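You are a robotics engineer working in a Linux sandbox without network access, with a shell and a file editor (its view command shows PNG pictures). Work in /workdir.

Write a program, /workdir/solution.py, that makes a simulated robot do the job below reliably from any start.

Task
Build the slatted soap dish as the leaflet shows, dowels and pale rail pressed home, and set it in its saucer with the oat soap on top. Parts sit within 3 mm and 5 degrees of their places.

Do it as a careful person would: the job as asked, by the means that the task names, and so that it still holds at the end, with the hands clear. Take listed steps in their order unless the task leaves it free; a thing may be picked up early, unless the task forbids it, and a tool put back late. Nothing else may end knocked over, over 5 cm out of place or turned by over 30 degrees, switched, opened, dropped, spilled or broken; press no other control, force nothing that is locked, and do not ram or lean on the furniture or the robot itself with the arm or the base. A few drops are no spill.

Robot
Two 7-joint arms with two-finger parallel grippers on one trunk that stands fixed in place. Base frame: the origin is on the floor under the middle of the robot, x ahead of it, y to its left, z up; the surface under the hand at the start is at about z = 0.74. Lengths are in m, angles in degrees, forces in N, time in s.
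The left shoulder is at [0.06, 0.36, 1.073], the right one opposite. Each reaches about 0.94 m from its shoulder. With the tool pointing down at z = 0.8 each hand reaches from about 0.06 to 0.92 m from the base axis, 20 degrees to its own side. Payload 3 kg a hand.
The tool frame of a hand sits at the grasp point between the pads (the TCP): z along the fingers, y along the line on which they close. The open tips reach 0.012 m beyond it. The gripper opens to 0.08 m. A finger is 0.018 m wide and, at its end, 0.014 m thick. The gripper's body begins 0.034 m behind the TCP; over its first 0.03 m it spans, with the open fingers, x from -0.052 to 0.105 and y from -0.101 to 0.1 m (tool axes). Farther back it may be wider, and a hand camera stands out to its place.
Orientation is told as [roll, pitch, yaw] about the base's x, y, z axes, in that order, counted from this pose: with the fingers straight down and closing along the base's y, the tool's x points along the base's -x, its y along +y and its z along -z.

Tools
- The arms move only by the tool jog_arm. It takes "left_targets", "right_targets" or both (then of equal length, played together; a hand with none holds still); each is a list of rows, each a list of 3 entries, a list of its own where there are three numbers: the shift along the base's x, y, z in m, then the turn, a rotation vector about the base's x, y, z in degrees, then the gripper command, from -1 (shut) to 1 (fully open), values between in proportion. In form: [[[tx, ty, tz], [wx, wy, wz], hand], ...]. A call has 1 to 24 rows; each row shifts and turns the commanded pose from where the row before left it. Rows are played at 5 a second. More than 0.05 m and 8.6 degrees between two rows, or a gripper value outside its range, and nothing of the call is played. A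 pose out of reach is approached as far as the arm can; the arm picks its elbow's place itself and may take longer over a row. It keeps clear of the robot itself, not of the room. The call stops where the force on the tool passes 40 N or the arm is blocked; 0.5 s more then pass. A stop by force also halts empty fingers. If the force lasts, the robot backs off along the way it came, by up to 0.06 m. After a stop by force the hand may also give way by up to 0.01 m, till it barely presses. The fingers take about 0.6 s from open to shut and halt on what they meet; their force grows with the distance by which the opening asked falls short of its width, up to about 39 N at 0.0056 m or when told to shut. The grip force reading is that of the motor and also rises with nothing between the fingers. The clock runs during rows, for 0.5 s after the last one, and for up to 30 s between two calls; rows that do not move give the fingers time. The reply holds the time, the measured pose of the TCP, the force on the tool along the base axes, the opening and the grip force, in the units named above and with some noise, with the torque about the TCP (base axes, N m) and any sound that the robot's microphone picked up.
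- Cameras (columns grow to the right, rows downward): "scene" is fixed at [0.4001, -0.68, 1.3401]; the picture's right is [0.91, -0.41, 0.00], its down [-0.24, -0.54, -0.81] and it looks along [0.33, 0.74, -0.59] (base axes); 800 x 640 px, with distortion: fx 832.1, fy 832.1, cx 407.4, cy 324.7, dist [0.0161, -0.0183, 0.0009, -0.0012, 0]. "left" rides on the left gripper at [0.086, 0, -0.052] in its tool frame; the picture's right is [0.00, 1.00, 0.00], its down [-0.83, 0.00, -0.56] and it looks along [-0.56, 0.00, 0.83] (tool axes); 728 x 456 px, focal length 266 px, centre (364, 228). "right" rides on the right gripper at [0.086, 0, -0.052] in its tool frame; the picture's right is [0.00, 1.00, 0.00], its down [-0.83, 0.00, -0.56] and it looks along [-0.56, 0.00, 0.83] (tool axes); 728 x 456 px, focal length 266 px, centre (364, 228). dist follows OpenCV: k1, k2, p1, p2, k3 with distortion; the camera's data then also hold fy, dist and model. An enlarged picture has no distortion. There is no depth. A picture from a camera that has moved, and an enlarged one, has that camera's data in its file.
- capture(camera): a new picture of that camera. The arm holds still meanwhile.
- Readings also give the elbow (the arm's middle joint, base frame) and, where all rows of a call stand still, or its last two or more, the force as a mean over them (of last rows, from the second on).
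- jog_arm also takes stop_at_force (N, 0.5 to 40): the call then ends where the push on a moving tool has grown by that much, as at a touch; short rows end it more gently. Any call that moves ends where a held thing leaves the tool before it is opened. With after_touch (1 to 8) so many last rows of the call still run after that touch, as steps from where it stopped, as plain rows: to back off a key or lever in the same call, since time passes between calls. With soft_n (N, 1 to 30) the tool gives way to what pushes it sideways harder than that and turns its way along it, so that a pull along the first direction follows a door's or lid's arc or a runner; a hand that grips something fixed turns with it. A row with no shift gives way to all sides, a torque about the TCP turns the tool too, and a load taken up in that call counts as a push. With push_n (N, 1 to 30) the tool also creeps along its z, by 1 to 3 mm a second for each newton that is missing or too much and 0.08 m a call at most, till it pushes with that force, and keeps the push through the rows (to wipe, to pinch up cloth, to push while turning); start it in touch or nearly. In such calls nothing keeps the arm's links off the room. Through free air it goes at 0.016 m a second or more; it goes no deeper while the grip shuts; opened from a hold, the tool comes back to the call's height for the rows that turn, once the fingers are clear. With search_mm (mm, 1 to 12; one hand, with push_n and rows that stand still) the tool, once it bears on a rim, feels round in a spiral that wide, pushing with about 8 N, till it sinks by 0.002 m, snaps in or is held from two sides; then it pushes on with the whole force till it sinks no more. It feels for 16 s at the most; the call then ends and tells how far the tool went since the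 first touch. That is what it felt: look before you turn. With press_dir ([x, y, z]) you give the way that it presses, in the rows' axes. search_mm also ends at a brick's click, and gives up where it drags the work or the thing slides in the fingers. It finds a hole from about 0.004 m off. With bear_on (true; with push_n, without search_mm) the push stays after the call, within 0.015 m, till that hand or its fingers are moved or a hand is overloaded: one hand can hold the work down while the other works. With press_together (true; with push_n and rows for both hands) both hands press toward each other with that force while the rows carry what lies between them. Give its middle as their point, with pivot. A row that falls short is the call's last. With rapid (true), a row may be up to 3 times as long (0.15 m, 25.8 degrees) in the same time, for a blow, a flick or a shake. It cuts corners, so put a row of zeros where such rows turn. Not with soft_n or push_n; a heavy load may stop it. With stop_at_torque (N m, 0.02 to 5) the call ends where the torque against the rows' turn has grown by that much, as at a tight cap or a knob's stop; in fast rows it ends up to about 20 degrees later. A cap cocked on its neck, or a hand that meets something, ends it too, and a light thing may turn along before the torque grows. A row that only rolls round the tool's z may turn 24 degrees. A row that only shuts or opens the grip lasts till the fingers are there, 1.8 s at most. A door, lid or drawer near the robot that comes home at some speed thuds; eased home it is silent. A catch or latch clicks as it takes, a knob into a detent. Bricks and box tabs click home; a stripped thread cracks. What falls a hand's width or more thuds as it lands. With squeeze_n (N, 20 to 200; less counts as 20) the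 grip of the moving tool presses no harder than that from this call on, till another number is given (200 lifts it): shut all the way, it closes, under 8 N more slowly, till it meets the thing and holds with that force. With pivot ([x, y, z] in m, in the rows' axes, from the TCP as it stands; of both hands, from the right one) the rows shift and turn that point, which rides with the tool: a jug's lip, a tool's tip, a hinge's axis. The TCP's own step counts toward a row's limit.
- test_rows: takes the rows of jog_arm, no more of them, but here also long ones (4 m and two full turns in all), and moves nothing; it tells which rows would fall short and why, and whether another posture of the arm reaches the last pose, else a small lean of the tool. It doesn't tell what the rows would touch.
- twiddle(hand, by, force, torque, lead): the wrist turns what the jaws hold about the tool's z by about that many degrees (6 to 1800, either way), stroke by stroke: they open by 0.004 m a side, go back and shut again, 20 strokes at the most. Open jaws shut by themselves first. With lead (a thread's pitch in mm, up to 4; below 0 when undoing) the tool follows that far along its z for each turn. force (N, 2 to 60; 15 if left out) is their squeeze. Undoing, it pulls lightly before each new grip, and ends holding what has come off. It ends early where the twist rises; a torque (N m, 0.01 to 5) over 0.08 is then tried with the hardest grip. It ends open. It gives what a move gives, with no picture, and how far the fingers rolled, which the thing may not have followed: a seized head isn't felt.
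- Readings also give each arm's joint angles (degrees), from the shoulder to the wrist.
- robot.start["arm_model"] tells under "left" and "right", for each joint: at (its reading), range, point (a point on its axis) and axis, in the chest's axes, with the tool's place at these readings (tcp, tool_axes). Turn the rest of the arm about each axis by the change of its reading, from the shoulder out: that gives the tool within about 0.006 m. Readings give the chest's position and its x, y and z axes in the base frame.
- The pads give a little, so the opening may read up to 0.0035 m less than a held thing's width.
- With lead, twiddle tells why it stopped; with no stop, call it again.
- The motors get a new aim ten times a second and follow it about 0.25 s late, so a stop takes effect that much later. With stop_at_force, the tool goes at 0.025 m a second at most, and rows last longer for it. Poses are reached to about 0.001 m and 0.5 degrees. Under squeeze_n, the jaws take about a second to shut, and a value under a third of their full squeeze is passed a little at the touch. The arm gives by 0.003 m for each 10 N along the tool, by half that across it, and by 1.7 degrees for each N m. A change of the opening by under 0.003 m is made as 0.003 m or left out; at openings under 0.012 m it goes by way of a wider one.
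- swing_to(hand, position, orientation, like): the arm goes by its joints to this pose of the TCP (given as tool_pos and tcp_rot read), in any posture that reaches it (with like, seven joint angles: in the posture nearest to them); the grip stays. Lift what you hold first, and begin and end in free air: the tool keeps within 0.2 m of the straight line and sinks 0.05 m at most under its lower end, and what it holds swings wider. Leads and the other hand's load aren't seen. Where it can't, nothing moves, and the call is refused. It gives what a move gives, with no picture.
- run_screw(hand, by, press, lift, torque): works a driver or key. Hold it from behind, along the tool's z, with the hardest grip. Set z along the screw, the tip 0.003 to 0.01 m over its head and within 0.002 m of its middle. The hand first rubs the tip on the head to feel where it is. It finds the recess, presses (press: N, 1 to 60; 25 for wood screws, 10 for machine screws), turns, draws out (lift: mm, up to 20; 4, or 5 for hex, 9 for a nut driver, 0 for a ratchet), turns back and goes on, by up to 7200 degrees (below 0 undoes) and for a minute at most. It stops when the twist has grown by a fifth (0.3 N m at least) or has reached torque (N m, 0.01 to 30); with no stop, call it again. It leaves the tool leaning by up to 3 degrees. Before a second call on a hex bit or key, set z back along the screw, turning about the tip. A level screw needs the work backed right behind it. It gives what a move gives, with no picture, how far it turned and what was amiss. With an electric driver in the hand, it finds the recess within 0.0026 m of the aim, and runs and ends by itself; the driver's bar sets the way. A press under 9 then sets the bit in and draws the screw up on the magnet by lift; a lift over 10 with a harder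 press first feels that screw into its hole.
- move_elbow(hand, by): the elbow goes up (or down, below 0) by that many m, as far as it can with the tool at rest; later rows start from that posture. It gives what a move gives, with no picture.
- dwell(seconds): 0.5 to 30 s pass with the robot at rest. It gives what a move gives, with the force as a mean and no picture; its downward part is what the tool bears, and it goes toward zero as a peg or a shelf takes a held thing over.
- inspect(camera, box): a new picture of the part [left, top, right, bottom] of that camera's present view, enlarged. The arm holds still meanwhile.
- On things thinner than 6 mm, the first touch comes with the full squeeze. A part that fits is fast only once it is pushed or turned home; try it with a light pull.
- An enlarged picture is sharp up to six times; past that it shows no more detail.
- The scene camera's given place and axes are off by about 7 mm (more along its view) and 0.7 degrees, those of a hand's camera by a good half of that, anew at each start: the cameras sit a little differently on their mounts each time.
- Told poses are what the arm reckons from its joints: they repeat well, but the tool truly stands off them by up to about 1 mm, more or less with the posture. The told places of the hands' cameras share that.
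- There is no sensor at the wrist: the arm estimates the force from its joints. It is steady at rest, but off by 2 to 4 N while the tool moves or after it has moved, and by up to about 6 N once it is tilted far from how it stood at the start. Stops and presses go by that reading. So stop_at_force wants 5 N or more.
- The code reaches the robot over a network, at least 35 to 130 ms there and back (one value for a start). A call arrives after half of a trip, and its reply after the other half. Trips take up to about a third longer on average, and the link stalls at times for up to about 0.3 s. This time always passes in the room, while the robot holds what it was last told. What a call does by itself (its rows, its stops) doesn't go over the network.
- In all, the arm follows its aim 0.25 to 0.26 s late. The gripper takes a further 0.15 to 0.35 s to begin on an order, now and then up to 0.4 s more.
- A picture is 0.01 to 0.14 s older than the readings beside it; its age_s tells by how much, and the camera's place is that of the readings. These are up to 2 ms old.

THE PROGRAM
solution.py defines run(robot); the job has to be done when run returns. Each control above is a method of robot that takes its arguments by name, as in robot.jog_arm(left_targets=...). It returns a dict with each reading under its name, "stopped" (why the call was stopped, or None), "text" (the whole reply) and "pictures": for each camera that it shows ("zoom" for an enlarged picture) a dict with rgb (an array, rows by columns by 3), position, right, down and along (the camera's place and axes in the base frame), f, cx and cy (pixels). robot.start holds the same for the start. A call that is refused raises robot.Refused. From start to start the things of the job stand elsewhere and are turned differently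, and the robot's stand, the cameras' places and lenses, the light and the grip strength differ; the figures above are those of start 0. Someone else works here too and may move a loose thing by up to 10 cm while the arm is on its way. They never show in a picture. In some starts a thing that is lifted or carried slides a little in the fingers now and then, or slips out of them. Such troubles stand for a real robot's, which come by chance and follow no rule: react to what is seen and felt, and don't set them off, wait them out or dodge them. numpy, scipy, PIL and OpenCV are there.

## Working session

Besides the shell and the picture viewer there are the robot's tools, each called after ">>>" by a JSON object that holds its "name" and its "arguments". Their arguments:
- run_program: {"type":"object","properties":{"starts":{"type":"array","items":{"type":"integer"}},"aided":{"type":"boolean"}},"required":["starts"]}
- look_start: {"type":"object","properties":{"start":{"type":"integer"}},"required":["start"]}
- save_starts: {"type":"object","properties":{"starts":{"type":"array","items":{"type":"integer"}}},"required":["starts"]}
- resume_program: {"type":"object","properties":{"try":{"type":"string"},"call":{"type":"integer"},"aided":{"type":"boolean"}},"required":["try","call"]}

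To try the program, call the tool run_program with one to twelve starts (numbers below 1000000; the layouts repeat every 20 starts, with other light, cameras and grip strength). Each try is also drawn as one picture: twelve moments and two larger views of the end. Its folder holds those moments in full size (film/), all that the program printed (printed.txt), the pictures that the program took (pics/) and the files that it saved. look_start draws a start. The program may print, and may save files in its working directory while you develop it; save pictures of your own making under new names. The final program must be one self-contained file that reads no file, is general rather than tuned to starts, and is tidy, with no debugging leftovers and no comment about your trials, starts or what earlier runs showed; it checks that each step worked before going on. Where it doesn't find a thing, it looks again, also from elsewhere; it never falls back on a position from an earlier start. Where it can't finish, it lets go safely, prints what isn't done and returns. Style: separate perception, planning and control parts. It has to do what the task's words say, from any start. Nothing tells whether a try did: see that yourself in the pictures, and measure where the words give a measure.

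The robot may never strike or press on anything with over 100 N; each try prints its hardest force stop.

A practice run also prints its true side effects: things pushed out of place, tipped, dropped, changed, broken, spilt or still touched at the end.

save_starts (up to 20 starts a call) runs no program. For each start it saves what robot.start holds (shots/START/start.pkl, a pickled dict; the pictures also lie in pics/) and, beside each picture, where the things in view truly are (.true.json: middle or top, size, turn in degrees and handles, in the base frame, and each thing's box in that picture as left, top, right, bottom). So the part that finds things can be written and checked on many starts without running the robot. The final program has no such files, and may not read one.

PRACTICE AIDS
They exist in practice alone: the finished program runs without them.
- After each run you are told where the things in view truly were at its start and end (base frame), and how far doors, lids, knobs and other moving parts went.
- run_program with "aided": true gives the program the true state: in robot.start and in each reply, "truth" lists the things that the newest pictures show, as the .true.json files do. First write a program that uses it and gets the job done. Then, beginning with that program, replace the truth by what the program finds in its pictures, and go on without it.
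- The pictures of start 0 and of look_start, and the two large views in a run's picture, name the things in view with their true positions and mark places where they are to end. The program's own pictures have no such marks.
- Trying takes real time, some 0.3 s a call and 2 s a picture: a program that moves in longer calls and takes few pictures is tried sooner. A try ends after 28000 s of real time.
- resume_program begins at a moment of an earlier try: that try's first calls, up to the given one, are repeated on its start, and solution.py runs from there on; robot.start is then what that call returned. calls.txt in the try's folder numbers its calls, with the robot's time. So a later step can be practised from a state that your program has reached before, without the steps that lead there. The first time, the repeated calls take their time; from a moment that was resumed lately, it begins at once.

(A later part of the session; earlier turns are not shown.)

View /workdir/v/sc.png

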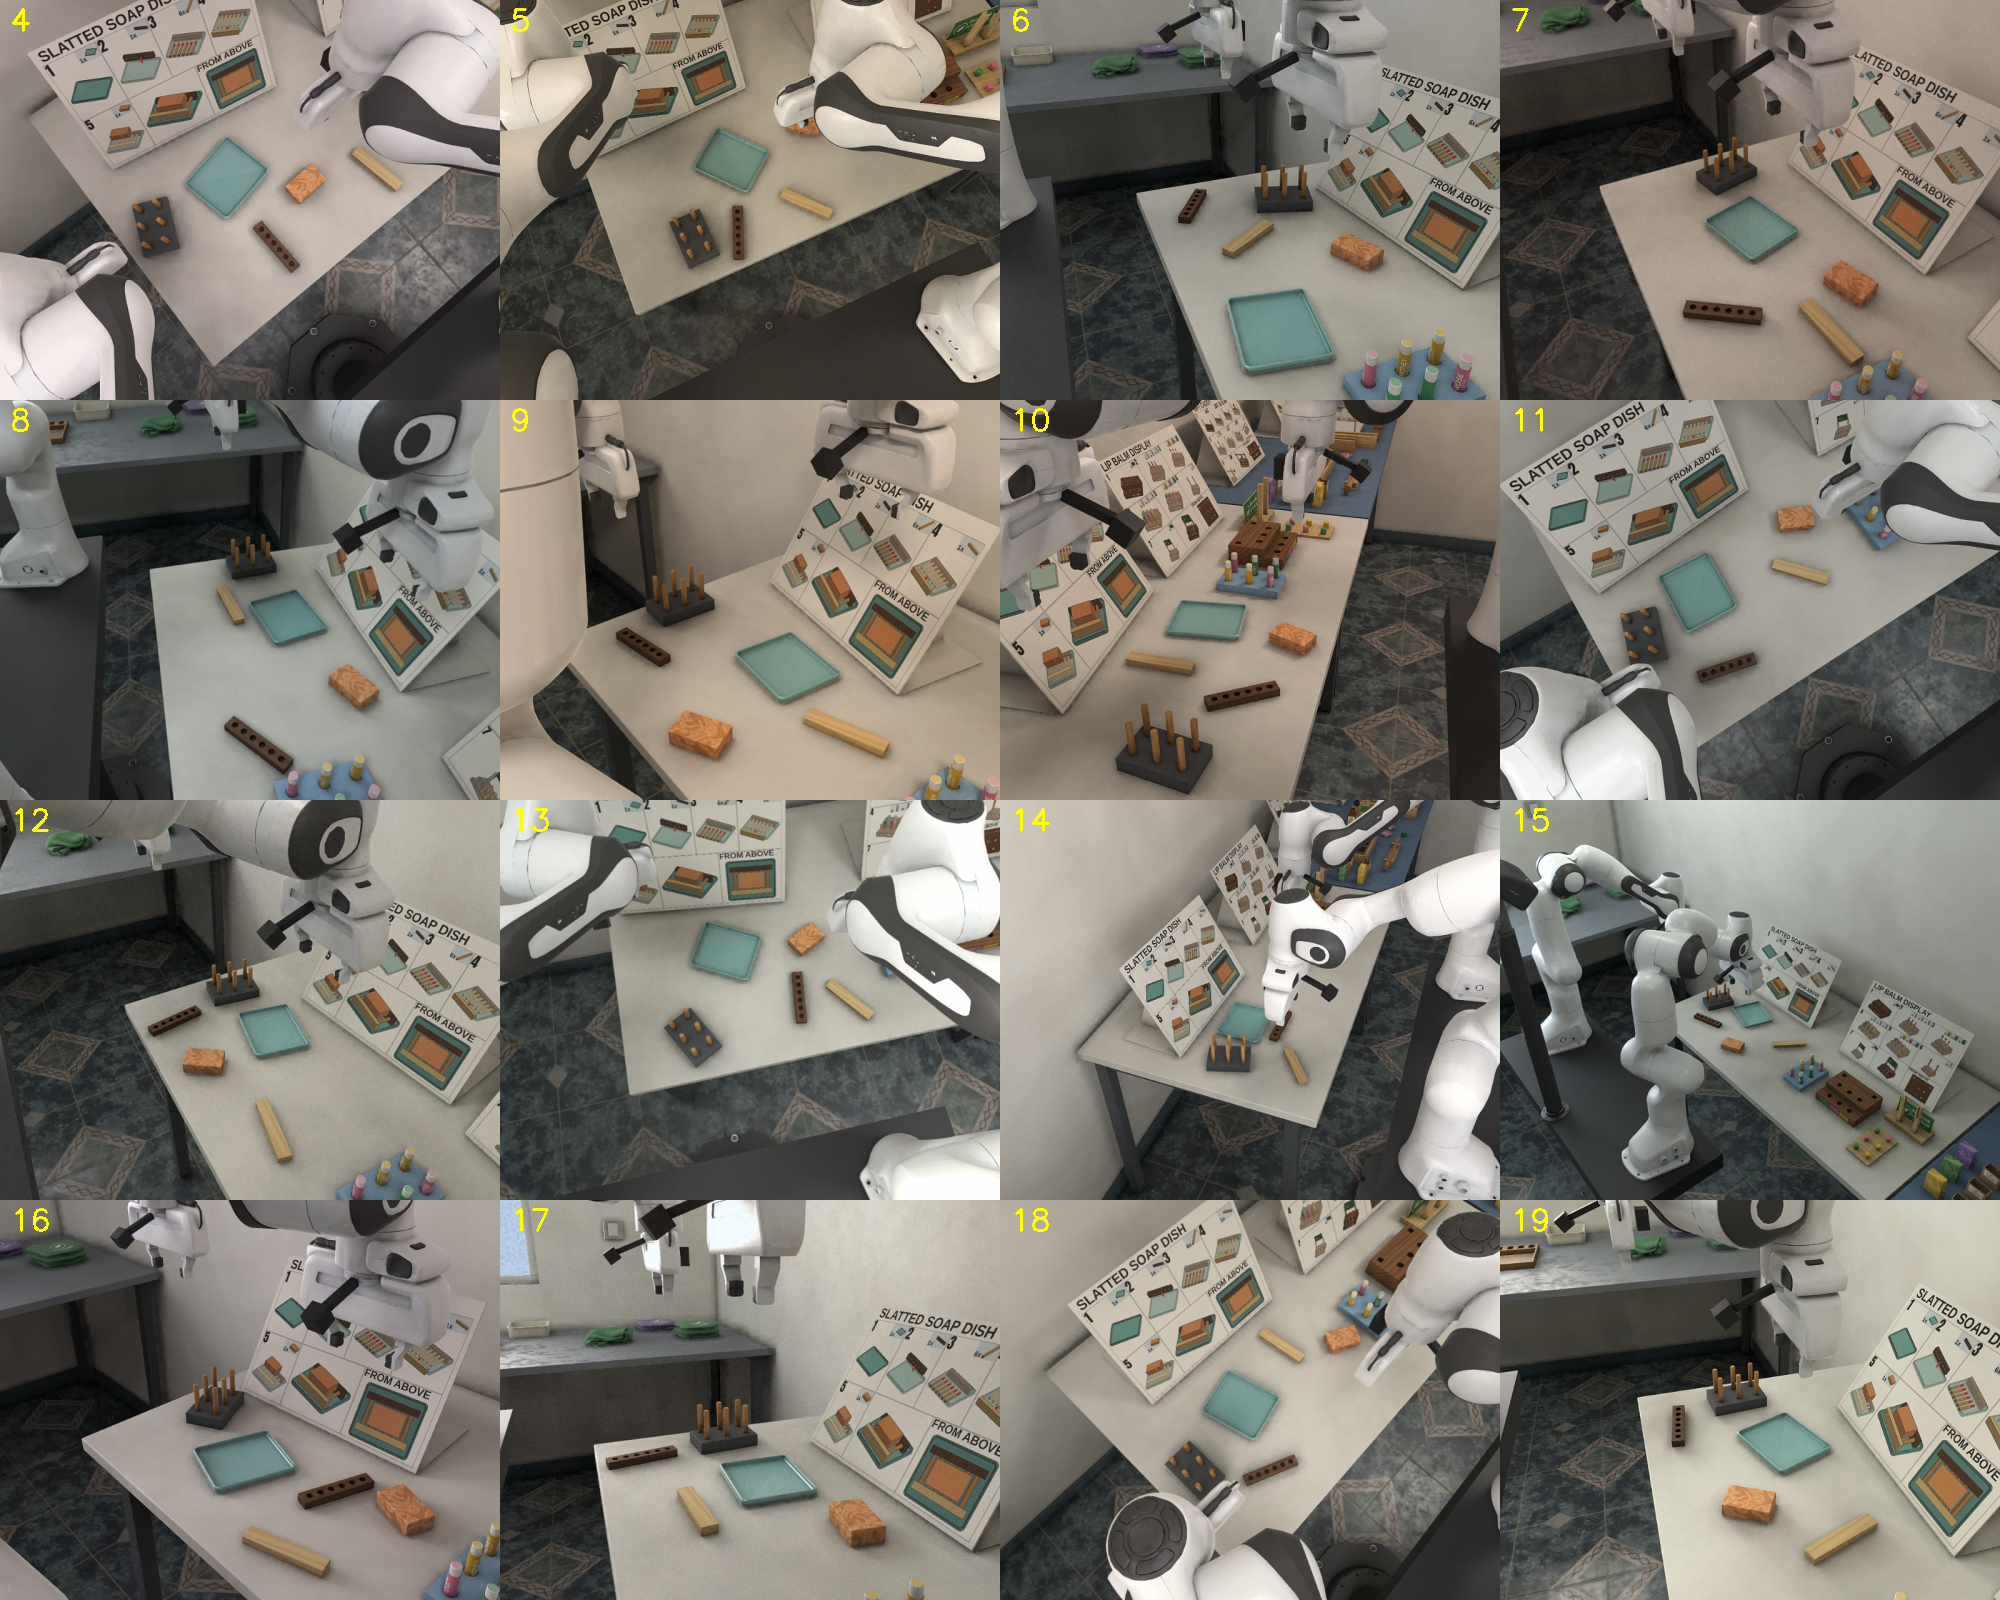

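```bash
cd /workdir; grep -h -o '"name": "leaflet"[^}]*}' shots/*/pics/*.true.json | sort -u; cat > solution.py <<'E'
import numpy as np
def run(robot):
    print(robot.start.get('truth'))
    r=robot.inspect(camera='scene',box=[480,130,680,290])
    print(r['text']); print({k:(v if k!='rgb' else v.shape) for k,v in r['pictures']['zoom'].items()})
    robot.inspect(camera='scene',box=[600,200,800,380])
    robot.inspect(camera='scene',box=[440,230,620,400])
    robot.inspect(camera='scene',box=[540,340,740,530])
    robot.inspect(camera='scene',box=[160,360,300,470])
    robot.inspect(camera='scene',box=[250,250,390,370])
    robot.inspect(camera='scene',box=[350,340,520,480])
    r=robot.inspect(camera='right',box=[470,90,590,200])
    print(r['text']); print({k:(v if k!='rgb' else v.shape) for k,v in r['pictures']['zoom'].items()})
    r=robot.jog_arm(right_targets=[[[0,0,0.01],[0,0,0],1]])
    print(r.keys(), r['pictures'].keys()); print(r['text'])
E
```

```text
"name": "leaflet", "centre": [0.792, -0.032, 0.873], "size": [0.42, 0.193, 0.265], "yaw": -101.0, "tilt": 0, "foot_top_z": [0.74, 1.005], "box": [0, 291, 313, 456]}
"name": "leaflet", "centre": [0.792, -0.032, 0.873], "size": [0.42, 0.193, 0.265], "yaw": -101.0, "tilt": 0, "foot_top_z": [0.74, 1.005], "box": [263, 156, 644, 436]}
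"name": "leaflet", "centre": [0.792, -0.032, 0.873], "size": [0.42, 0.193, 0.265], "yaw": -101.0, "tilt": 0, "foot_top_z": [0.74, 1.005], "box": [432, 113, 804, 475]}
"name": "leaflet", "centre": [0.802, -0.034, 0.873], "size": [0.42, 0.193, 0.265], "yaw": -89.0, "tilt": 0, "foot_top_z": [0.74, 1.005], "box": [0, 249, 328, 456]}
"name": "leaflet", "centre": [0.802, -0.034, 0.873], "size": [0.42, 0.193, 0.265], "yaw": -89.0, "tilt": 0, "foot_top_z": [0.74, 1.005], "box": [363, 178, 728, 456]}
"name": "leaflet", "centre": [0.802, -0.034, 0.873], "size": [0.42, 0.193, 0.265], "yaw": -89.0, "tilt": 0, "foot_top_z": [0.74, 1.005], "box": [505, 133, 817, 469]}
"name": "leaflet", "centre": [0.843, 0.045, 0.873], "size": [0.42, 0.193, 0.265], "yaw": -86.0, "tilt": 0, "foot_top_z": [0.74, 1.005], "box": [0, 193, 442, 453]}
"name": "leaflet", "centre": [0.843, 0.045, 0.873], "size": [0.42, 0.193, 0.265], "yaw": -86.0, "tilt": 0, "foot_top_z": [0.74, 1.005], "box": [387, 275, 708, 455]}
"name": "leaflet", "centre": [0.843, 0.045, 0.873], "size": [0.42, 0.193, 0.265], "yaw": -86.0, "tilt": 0, "foot_top_z": [0.74, 1.005], "box": [99, -3, 393, 251]}
"name": "leaflet", "centre": [0.861, -0.071, 0.873], "size": [0.42, 0.193, 0.265], "yaw": -97.0, "tilt": 0, "foot_top_z": [0.74, 1.005], "box": [0, 197, 386, 456]}
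"name": "leaflet", "centre": [0.861, -0.071, 0.873], "size": [0.42, 0.193, 0.265], "yaw": -97.0, "tilt": 0, "foot_top_z": [0.74, 1.005], "box": [142, -3, 456, 182]}
"name": "leaflet", "centre": [0.861, -0.071, 0.873], "size": [0.42, 0.193, 0.265], "yaw": -97.0, "tilt": 0, "foot_top_z": [0.74, 1.005], "box": [389, 275, 678, 456]}
"name": "leaflet", "centre": [0.881, -0.014, 0.873], "size": [0.42, 0.193, 0.265], "yaw": -92.0, "tilt": 0, "foot_top_z": [0.74, 1.005], "box": [-4, 276, 254, 610]}
"name": "leaflet", "centre": [0.881, -0.014, 0.873], "size": [0.42, 0.193, 0.265], "yaw": -92.0, "tilt": 0, "foot_top_z": [0.74, 1.005], "box": [0, 209, 387, 456]}
"name": "leaflet", "centre": [0.881, -0.014, 0.873], "size": [0.42, 0.193, 0.265], "yaw": -92.0, "tilt": 0, "foot_top_z": [0.74, 1.005], "box": [376, 250, 690, 456]}
"name": "leaflet", "centre": [0.917, -0.033, 0.873], "size": [0.42, 0.193, 0.265], "yaw": -85.0, "tilt": 0, "foot_top_z": [0.74, 1.005], "box": [11, 261, 332, 456]}
"name": "leaflet", "centre": [0.917, -0.033, 0.873], "size": [0.42, 0.193, 0.265], "yaw": -85.0, "tilt": 0, "foot_top_z": [0.74, 1.005], "box": [299, 243, 611, 456]}
"name": "leaflet", "centre": [0.917, -0.033, 0.873], "size": [0.42, 0.193, 0.265], "yaw": -85.0, "tilt": 0, "foot_top_z": [0.74, 1.005], "box": [460, 73, 817, 442]}
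"name": "leaflet", "centre": [0.944, -0.098, 0.873], "size": [0.42, 0.193, 0.265], "yaw": -90.0, "tilt": 0, "foot_top_z": [0.74, 1.005], "box": [211, 256, 541, 454]}
"name": "leaflet", "centre": [0.944, -0.098, 0.873], "size": [0.42, 0.193, 0.265], "yaw": -90.0, "tilt": 0, "foot_top_z": [0.74, 1.005], "box": [52, 314, 309, 456]}
"name": "leaflet", "centre": [0.944, -0.098, 0.873], "size": [0.42, 0.193, 0.265], "yaw": -90.0, "tilt": 0, "foot_top_z": [0.74, 1.005], "box": [540, 133, 817, 573]}
"name": "leaflet", "centre": [0.951, -0.1, 0.873], "size": [0.42, 0.193, 0.265], "yaw": -82.0, "tilt": 0, "foot_top_z": [0.74, 1.005], "box": [0, 271, 282, 456]}
"name": "leaflet", "centre": [0.951, -0.1, 0.873], "size": [0.42, 0.193, 0.265], "yaw": -82.0, "tilt": 0, "foot_top_z": [0.74, 1.005], "box": [271, 228, 576, 456]}
"name": "leaflet", "centre": [0.951, -0.1, 0.873], "size": [0.42, 0.193, 0.265], "yaw": -82.0, "tilt": 0, "foot_top_z": [0.74, 1.005], "box": [483, 159, 817, 490]}
```

>>> {"name": "run_program", "arguments": {"starts": [0], "aided": true}}

```text
start 0: the program ran to its end; ended at 2 s after 9 calls; force stops 0; side effects: none; picture: runs/003_start0/film.png
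truly, at the start (base frame, m): drip saucer middle [0.709, -0.082, 0.746], turned -97.0 degrees; dark rail middle [0.507, -0.008, 0.747], turned 131.0 degrees; oat soap middle [0.706, -0.255, 0.753], turned 127.0 degrees; slat dowel middle [0.605, 0.112, 0.783], turned 103.0 degrees; slat dowel middle [0.613, 0.073, 0.783], turned 103.0 degrees; slat dowel middle [0.644, 0.121, 0.783], turned 103.0 degrees; slat dowel middle [0.652, 0.082, 0.783], turned 103.0 degrees; slat dowel middle [0.683, 0.13, 0.783], turned 103.0 degrees; slat dowel middle [0.692, 0.091, 0.783], turned 103.0 degrees; pale rail middle [0.571, -0.235, 0.747], turned 12.0 degrees; dowel block middle [0.648, 0.102, 0.752], turned -77.0 degrees; rose lip balm middle [0.555, -0.482, 0.776], turned -125.0 degrees; honey lip balm middle [0.605, -0.482, 0.776], turned -25.0 degrees; mint lip balm middle [0.555, -0.528, 0.776], turned -75.0 degrees; honey lip balm middle [0.655, -0.482, 0.776], turned -100.0 degrees; mint lip balm middle [0.605, -0.528, 0.776], turned -150.0 degrees
truly, at the end (base frame, m): drip saucer middle [0.709, -0.082, 0.746], turned -97.0 degrees; dark rail middle [0.507, -0.008, 0.747], turned 131.0 degrees; oat soap middle [0.706, -0.255, 0.753], turned 127.0 degrees; slat dowel middle [0.605, 0.112, 0.783], turned 103.0 degrees; slat dowel middle [0.613, 0.073, 0.783], turned 103.0 degrees; slat dowel middle [0.644, 0.121, 0.783], turned 103.0 degrees; slat dowel middle [0.652, 0.082, 0.783], turned 103.0 degrees; slat dowel middle [0.683, 0.13, 0.783], turned 103.0 degrees; slat dowel middle [0.692, 0.091, 0.783], turned 103.0 degrees; pale rail middle [0.571, -0.235, 0.747], turned 12.0 degrees; dowel block middle [0.648, 0.102, 0.752], turned -77.0 degrees; rose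 lip balm middle [0.555, -0.482, 0.776], turned -125.0 degrees; honey lip balm middle [0.605, -0.482, 0.776], turned -25.0 degrees; mint lip balm middle [0.555, -0.528, 0.776], turned -75.0 degrees; honey lip balm middle [0.655, -0.482, 0.776], turned -100.0 degrees; mint lip balm middle [0.605, -0.528, 0.776], turned -150.0 degrees
776], 'size': [0.015, 0.015, 0.062], 'yaw': -125.0, 'tilt': 0, 'foot_top_z': [0.745, 0.807]}, {'name': 'honey lip balm', 'centre': [0.605, -0.482, 0.776], 'size': [0.015, 0.015, 0.062], 'yaw': -25.0, 'tilt': 0, 'foot_top_z': [0.745, 0.807]}, {'name': 'mint lip balm', 'centre': [0.555, -0.528, 0.776], 'size': [0.015, 0.015, 0.062], 'yaw': -75.0, 'tilt': 0, 'foot_top_z': [0.745, 0.807]}, {'name': 'honey lip balm', 'centre': [0.655, -0.482, 0.776], 'size': [0.015, 0.015, 0.062], 'yaw': -100.0, 'tilt': 0, 'foot_top_z': [0.745, 0.807]}, {'name': 'mint lip balm', 'centre': [0.605, -0.528, 0.776], 'size': [0.015, 0.015, 0.062], 'yaw': -150.0, 'tilt': 0, 'foot_top_z': [0.745, 0.807]}]
4.00 times; it has an f, cx and cy of its own
{'position': array([ 0.4001, -0.68  ,  1.3401]), 'right': array([ 0.9109, -0.4126,  0.    ]), 'down': array([-0.243 , -0.5363, -0.8083]), 'along': array([ 0.3335,  0.7363, -0.5888]), 'f': 3329.7, 'cx': -290.8, 'cy': 778.9, 'age_s': 0.098, 'rgb': (640, 800, 3)}
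4.14 times; it has an f, cx and cy of its own
{'position': array([ 0.3872, -0.2262,  1.1164]), 'right': array([-3.e-04,  1.e+00,  7.e-04]), 'down': array([ 8.263e-01, -2.000e-04,  5.633e-01]), 'along': array([ 5.633e-01,  7.000e-04, -8.263e-01]), 'f': 1101.7, 'cx': -324.1, 'cy': 572.1, 'age_s': 0.051, 'rgb': (456, 728, 3)}
dict_keys(['stopped', 'text', 'time', 'left_tool_pos', 'left_tcp_rot', 'left_ft_force', 'left_torque', 'left_opening', 'left_grip_force', 'left_joint angles', 'left_elbow', 'right_tool_pos', 'right_tcp_rot', 'right_ft_force', 'right_torque', 'right_opening', 'right_grip_force', 'right_joint angles', 'right_elbow', "right joints allow a turn about the tool's z of", 'chest position', 'chest axes', 'truth', 'pictures']) dict_keys([])
time: 1.7
left_tool_pos: [0.6446, 0.2637, 1.002]
left_tcp_rot: [0.0, 0.0, 0.1]
left_ft_force: [-0.3, 0.3, -0.3]
left_torque: [-0.02, -0.02, 0.0]
left_opening: 0.0801
left_grip_force: 0.1
left_joint angles: [5.6, 11.6, 3.9, 114.1, -1.0, 54.3, 10.1]
left_elbow: [0.2029, 0.3399, 1.366]
right_tool_pos: [0.4738, -0.2265, 1.0744]
right_tcp_rot: [0.0, 0.0, 0.0]
right_ft_force: [0.4, 0.7, -0.5]
right_torque: [-0.12, 0.17, -0.08]
right_opening: 0.0801
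right_grip_force: 0.0
right_joint angles: [9.9, -19.7, 7.5, 139.0, 2.9, 60.6, 15.5]
right_elbow: [0.0291, -0.354, 1.3979]
right joints allow a turn about the tool's z of: [110.0, -270.0]
chest position: [0.0003, -0.0001, 1.0729]
chest axes: [[1.0, 0.0, -0.0001], [0.0, 1.0, 0.0], [0.0001, 0.0, 1.0]]
```

```bash
cd /workdir; ls runs/003_start0 runs/003_start0/*/; cat runs/003_start0/calls.txt; cat > mont.py <<'E'
import sys,cv2,numpy as np
def mont(files,out,cols=2,w=800):
    ims=[]
    for f in files:
        im=cv2.imread(f) if isinstance(f,str) else f
        s=w/im.shape[1]; im=cv2.resize(im,None,fx=s,fy=s,interpolation=cv2.INTER_AREA if s<1 else cv2.INTER_CUBIC)
        if isinstance(f,str): cv2.putText(im,f.split('/')[-1][:-4],(5,18),0,0.55,(0,255,255),1)
        ims.append(im)
    h=max(i.shape[0] for i in ims)
    ims=[np.pad(i,((0,h-i.shape[0]),(0,w-i.shape[1]),(0,0))) for i in ims]
    while len(ims)%cols: ims.append(np.zeros_like(ims[0]))
    cv2.imwrite(out,np.vstack([np.hstack(ims[k:k+cols]) for k in range(0,len(ims),cols)]))
if __name__=='__main__':
    mont(sys.argv[4:],sys.argv[1],int(sys.argv[2]),int(sys.argv[3]))
E
python3 mont.py v/a.png 2 800 $(ls runs/003_start0/pics/*zoom*.png | head -4);  python3 mont.py v/b.png 2 700 $(ls runs/003_start0/pics/*zoom*.png | tail -4)
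```

```text
runs/003_start0:
calls.txt
film
film.png
pics
printed.txt
solution.py

runs/003_start0/film/:
00_0s.png
01_0s.png
02_0s.png
03_0s.png
04_0s.png
05_0s.png
06_2s.png
07_2s.png
08_2s.png
09_2s.png
10_2s.png
11_2s.png

runs/003_start0/pics/:
000_left.json
000_left.png
000_right.json
000_right.png
000_scene.json
000_scene.png
001_zoom.json
001_zoom.png
002_zoom.json
002_zoom.png
003_zoom.json
003_zoom.png
004_zoom.json
004_zoom.png
005_zoom.json
005_zoom.png
006_zoom.json
006_zoom.png
007_zoom.json
007_zoom.png
008_zoom.json
008_zoom.png
1 0.1 s inspect
2 0.2 s inspect
3 0.3 s inspect
4 0.5 s inspect
5 0.6 s inspect
6 0.7 s inspect
7 0.8 s inspect
8 0.9 s inspect
9 1.7 s jog_arm
```

View /workdir/v/a.png

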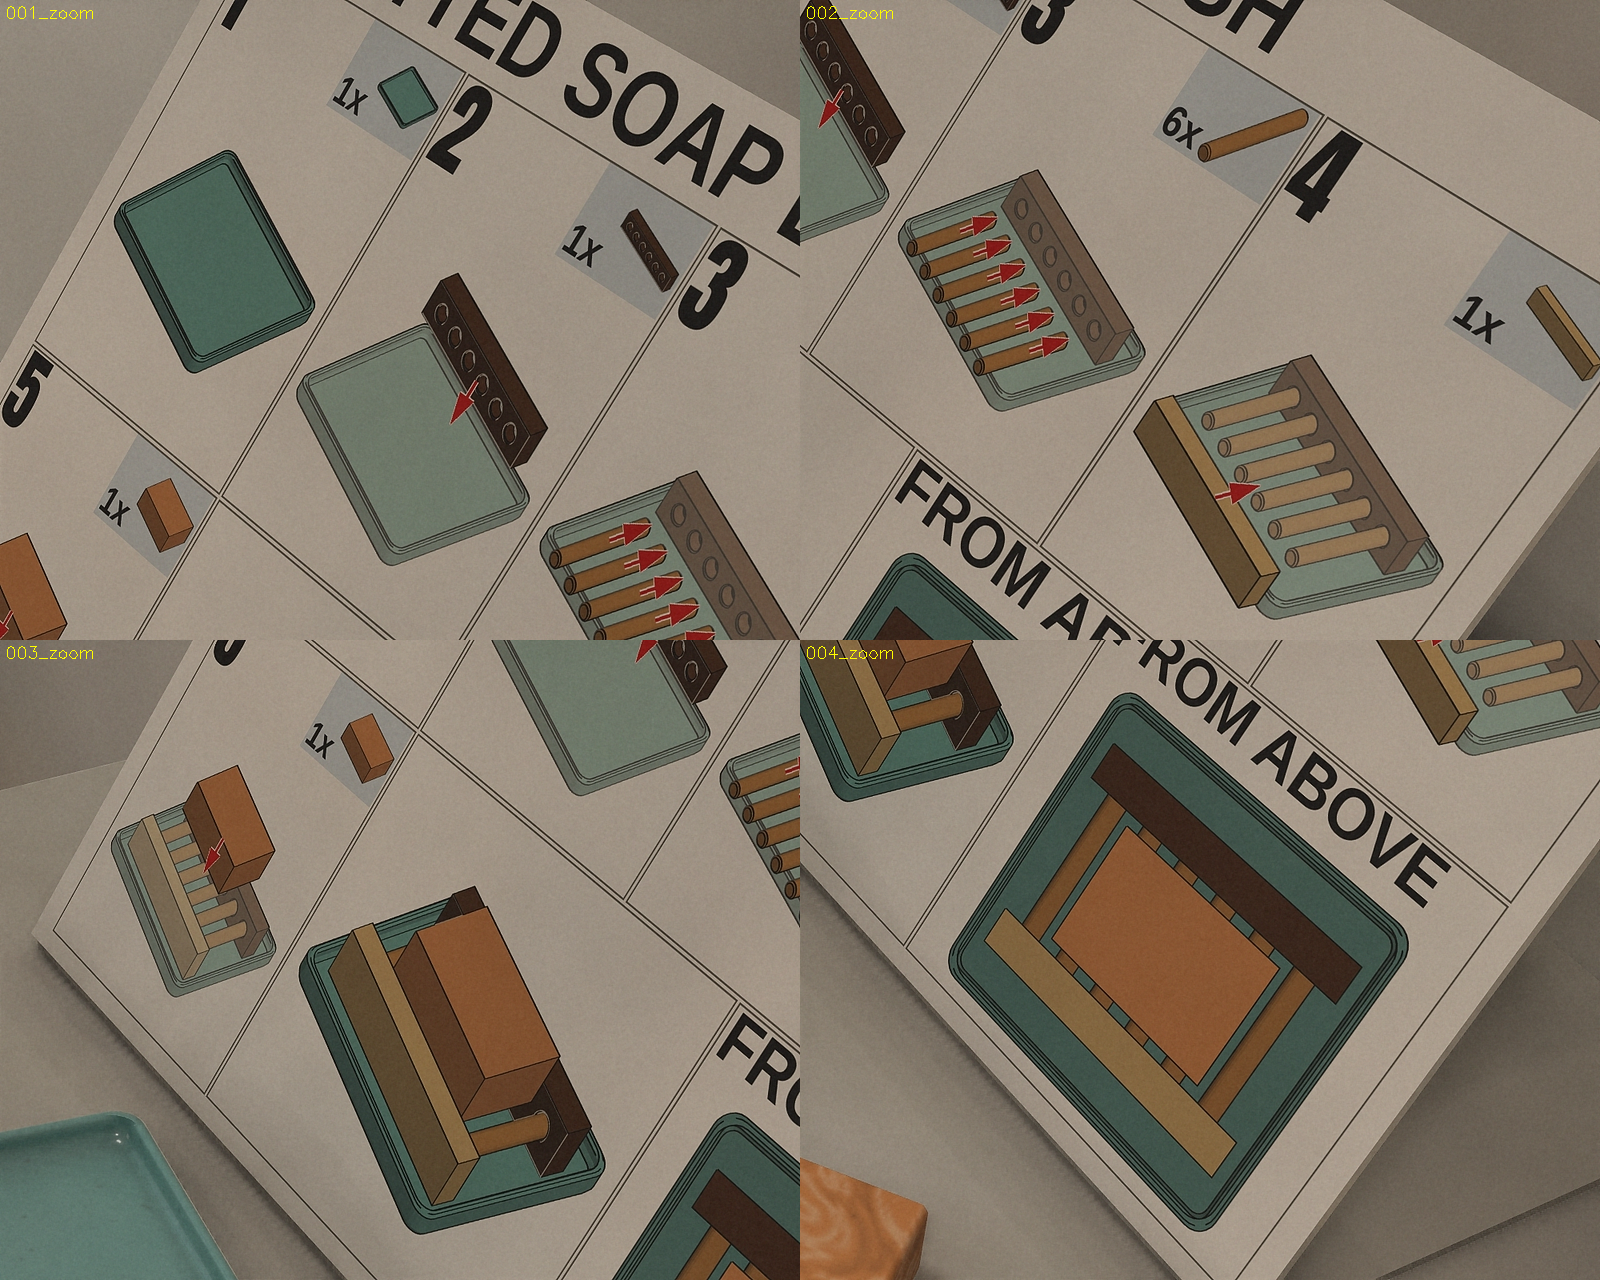

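View /workdir/v/b.png

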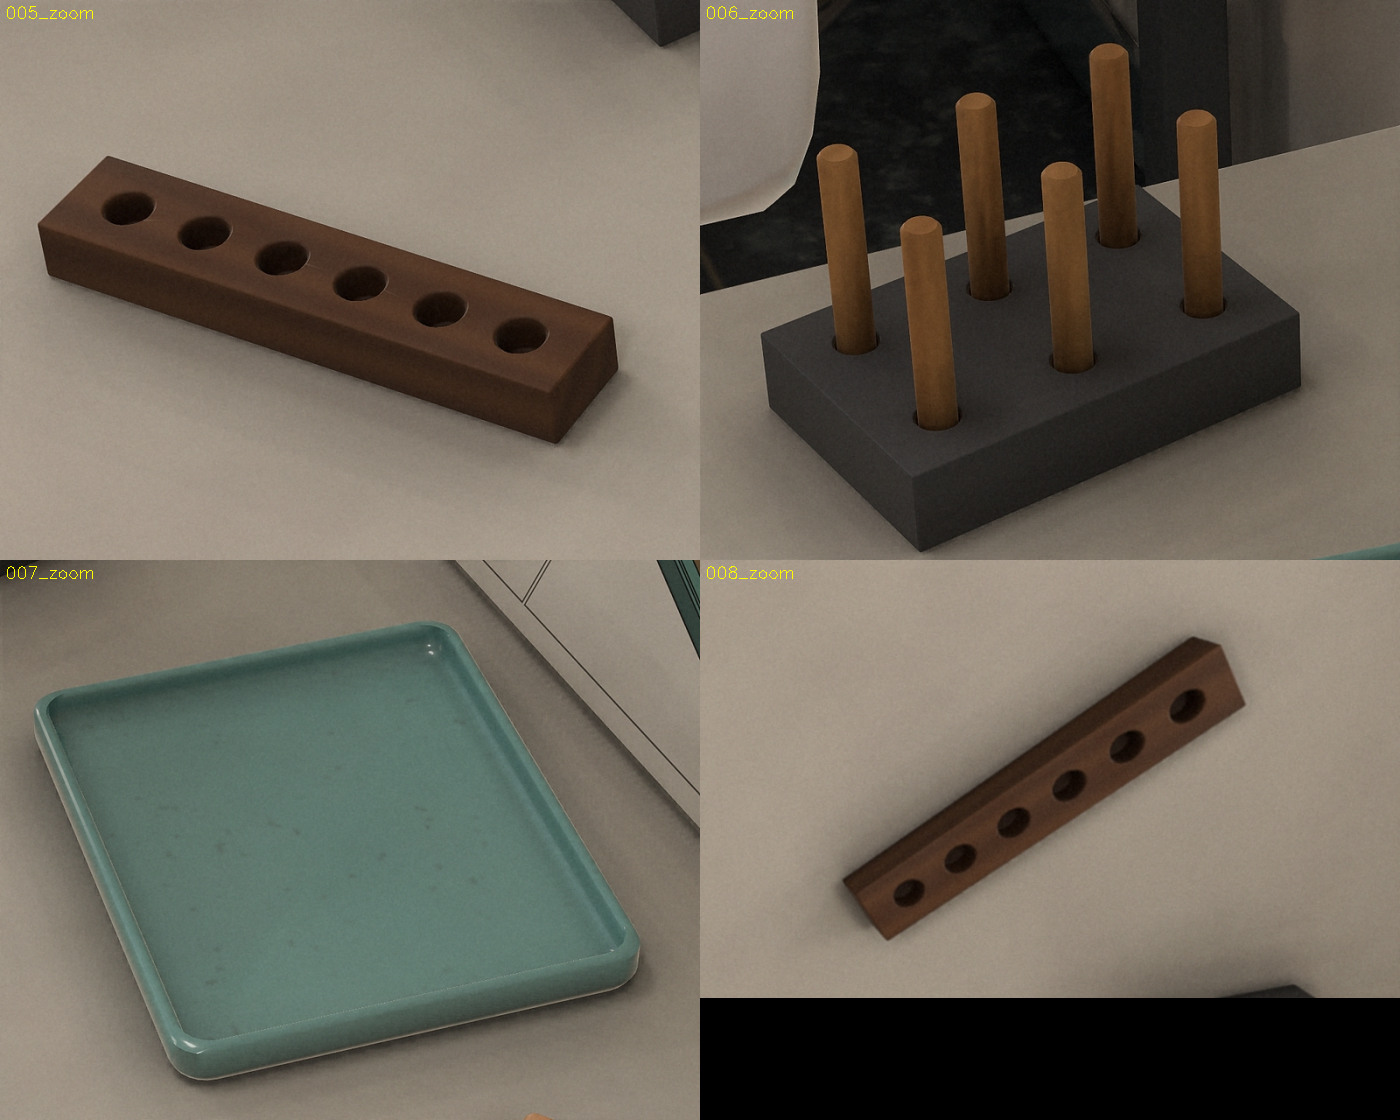

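View /workdir/runs/003_start0/film.png

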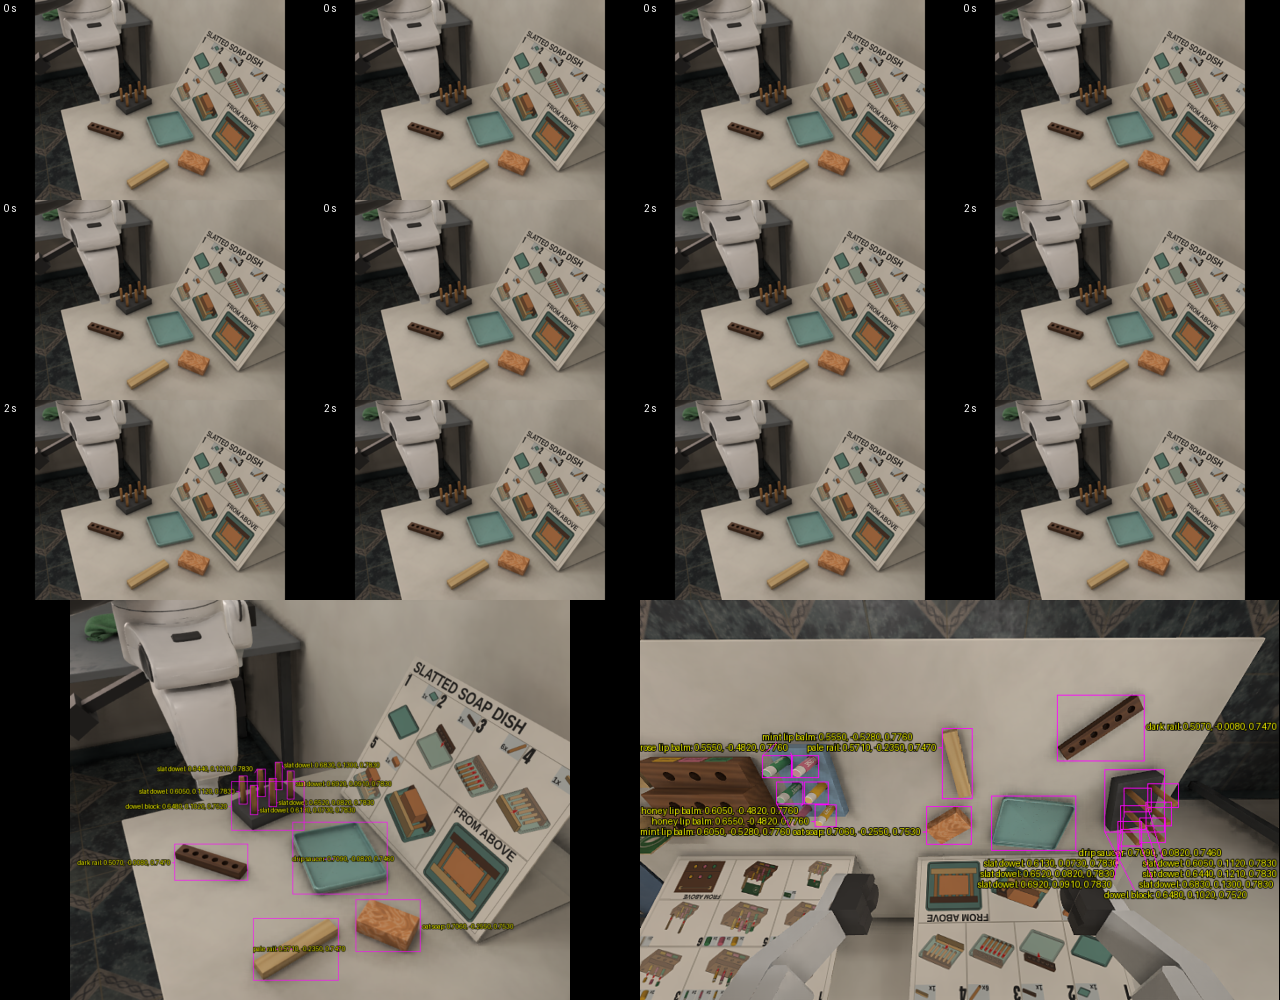

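```bash
cd /workdir; cat > lay.py <<'E'
import json,glob,pickle,cv2,numpy as np
def truth(i):
    T={}
    for f in glob.glob(f'shots/{i}/pics/*.true.json'):
        for t in json.load(open(f))['things']:
            T[(t['name'],tuple(t['centre']))]=t
    return list(T.values())
if __name__=='__main__':
  tiles=[]
  for i in range(20):
    im=np.full((330,440,3),255,np.uint8)
    P=lambda p:(int((0.45-p[1])*400),int((1.05-p[0])*400))
    for t in truth(i):
        a=np.radians(t['yaw']);u=np.array([np.cos(a),np.sin(a)]);v=np.array([-u[1],u[0]]);c=np.array(t['centre'][:2])
        pts=[P(c+u*s*t['size'][0]/2+v*r*t['size'][1]/2) for s,r in[(1,1),(1,-1),(-1,-1),(-1,1)]]
        col={'drip saucer':(160,160,0),'dark rail':(20,40,90),'pale rail':(60,190,220),'oat soap':(0,110,255),'leaflet':(200,200,200),'slat dowel':(0,0,255),'dowel block':(0,0,0)}.get(t['name'],(255,0,255))
        cv2.polylines(im,[np.array(pts)],True,col,2)
    for x in (0.4,0.6,0.8): cv2.line(im,P((x,.45)),P((x,-.65)),(230,230,230),1)
    for y in (0.2,0,-0.2,-0.4): cv2.line(im,P((0.2,y)),P((1.05,y)),(230,230,230),1)
    cv2.putText(im,str(i),(5,20),0,0.7,(0,0,0),2); cv2.rectangle(im,(0,0),(439,329),(0,0,0))
    tiles.append(im)
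  cv2.imwrite('v/a.png',np.vstack([np.hstack(tiles[k*4:k*4+4]) for k in range(5)]))
E
python3 lay.py
python3 - <<'E'
import cv2,numpy as np,json
# rectify the "from above" drawing using the leaflet's true plane
im=cv2.imread('/workdir/runs/003_start0/pics/004_zoom.png')
# corners of the drawn dark rail (outer) and pale rail (outer), picked from the picture
src=np.float32([[1114-800,743-640],[1362-800,968-640],[1215-800,1178-640],[985-800,941-640]])
S=5.0
dst=np.float32([[-63.5,-43],[63.5,-43],[63.5,43],[-63.5,43]])*S+[450,375]
H=cv2.getPerspectiveTransform(src,np.float32(dst))
o=cv2.warpPerspective(im,H,(900,750),flags=cv2.INTER_CUBIC)
o=cv2.convertScaleAbs(o,alpha=1.7)
cv2.imwrite('/workdir/v/b.png',o)
g=o.astype(float).sum(2)
def mins(p):
    return [round((k+0.0),1) for k in range(3,len(p)-3) if p[k]==p[k-3:k+4].min() and max(p[k-3],p[k+3])-p[k]>25]
print('col',[round((k-375)/S,1) for k in mins(g[:,440:460].mean(1))])
print('row mid',[round((k-450)/S,1) for k in mins(g[365:385].mean(0))])
print('row slat',[round((k-450)/S,1) for k in mins(g[503:511].mean(0))])
E
```

```text
col [-70.8, -61.6, -60.6, -59.0, -57.8, -56.6, -55.6, -43.0, -41.8, -28.4, -24.4, 23.6, 24.6, 27.8, 28.8, 42.4, 43.4, 44.6, 56.8, 57.8, 59.0, 60.6, 61.6, 62.8, 67.8, 68.8]
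row mid [-75.4, -74.2, -73.2, -71.6, -70.4, -69.2, -68.0, -55.4, -54.2, -45.6, -44.4, -43.2, -41.8, -40.8, -39.6, 38.0, 39.0, 42.8, 45.2, 52.8, 54.0, 68.0, 69.2, 70.4, 72.0, 73.2]
row slat [-75.6, -74.2, -73.2, -71.6, -70.4, -69.4, -54.4, -53.0, -44.6, -43.4, -36.2, -35.2, -33.8, -26.4, -25.2, -15.8, -13.4, -5.8, -4.6, 2.4, 3.6, 12.4, 13.6, 14.6, 23.0, 24.4, 25.6, 31.8, 33.0, 41.2, 41.4, 42.6, 45.0, 47.6, 52.6, 53.6, 66.6, 67.8, 68.8, 70.0, 71.6, 72.8]
```

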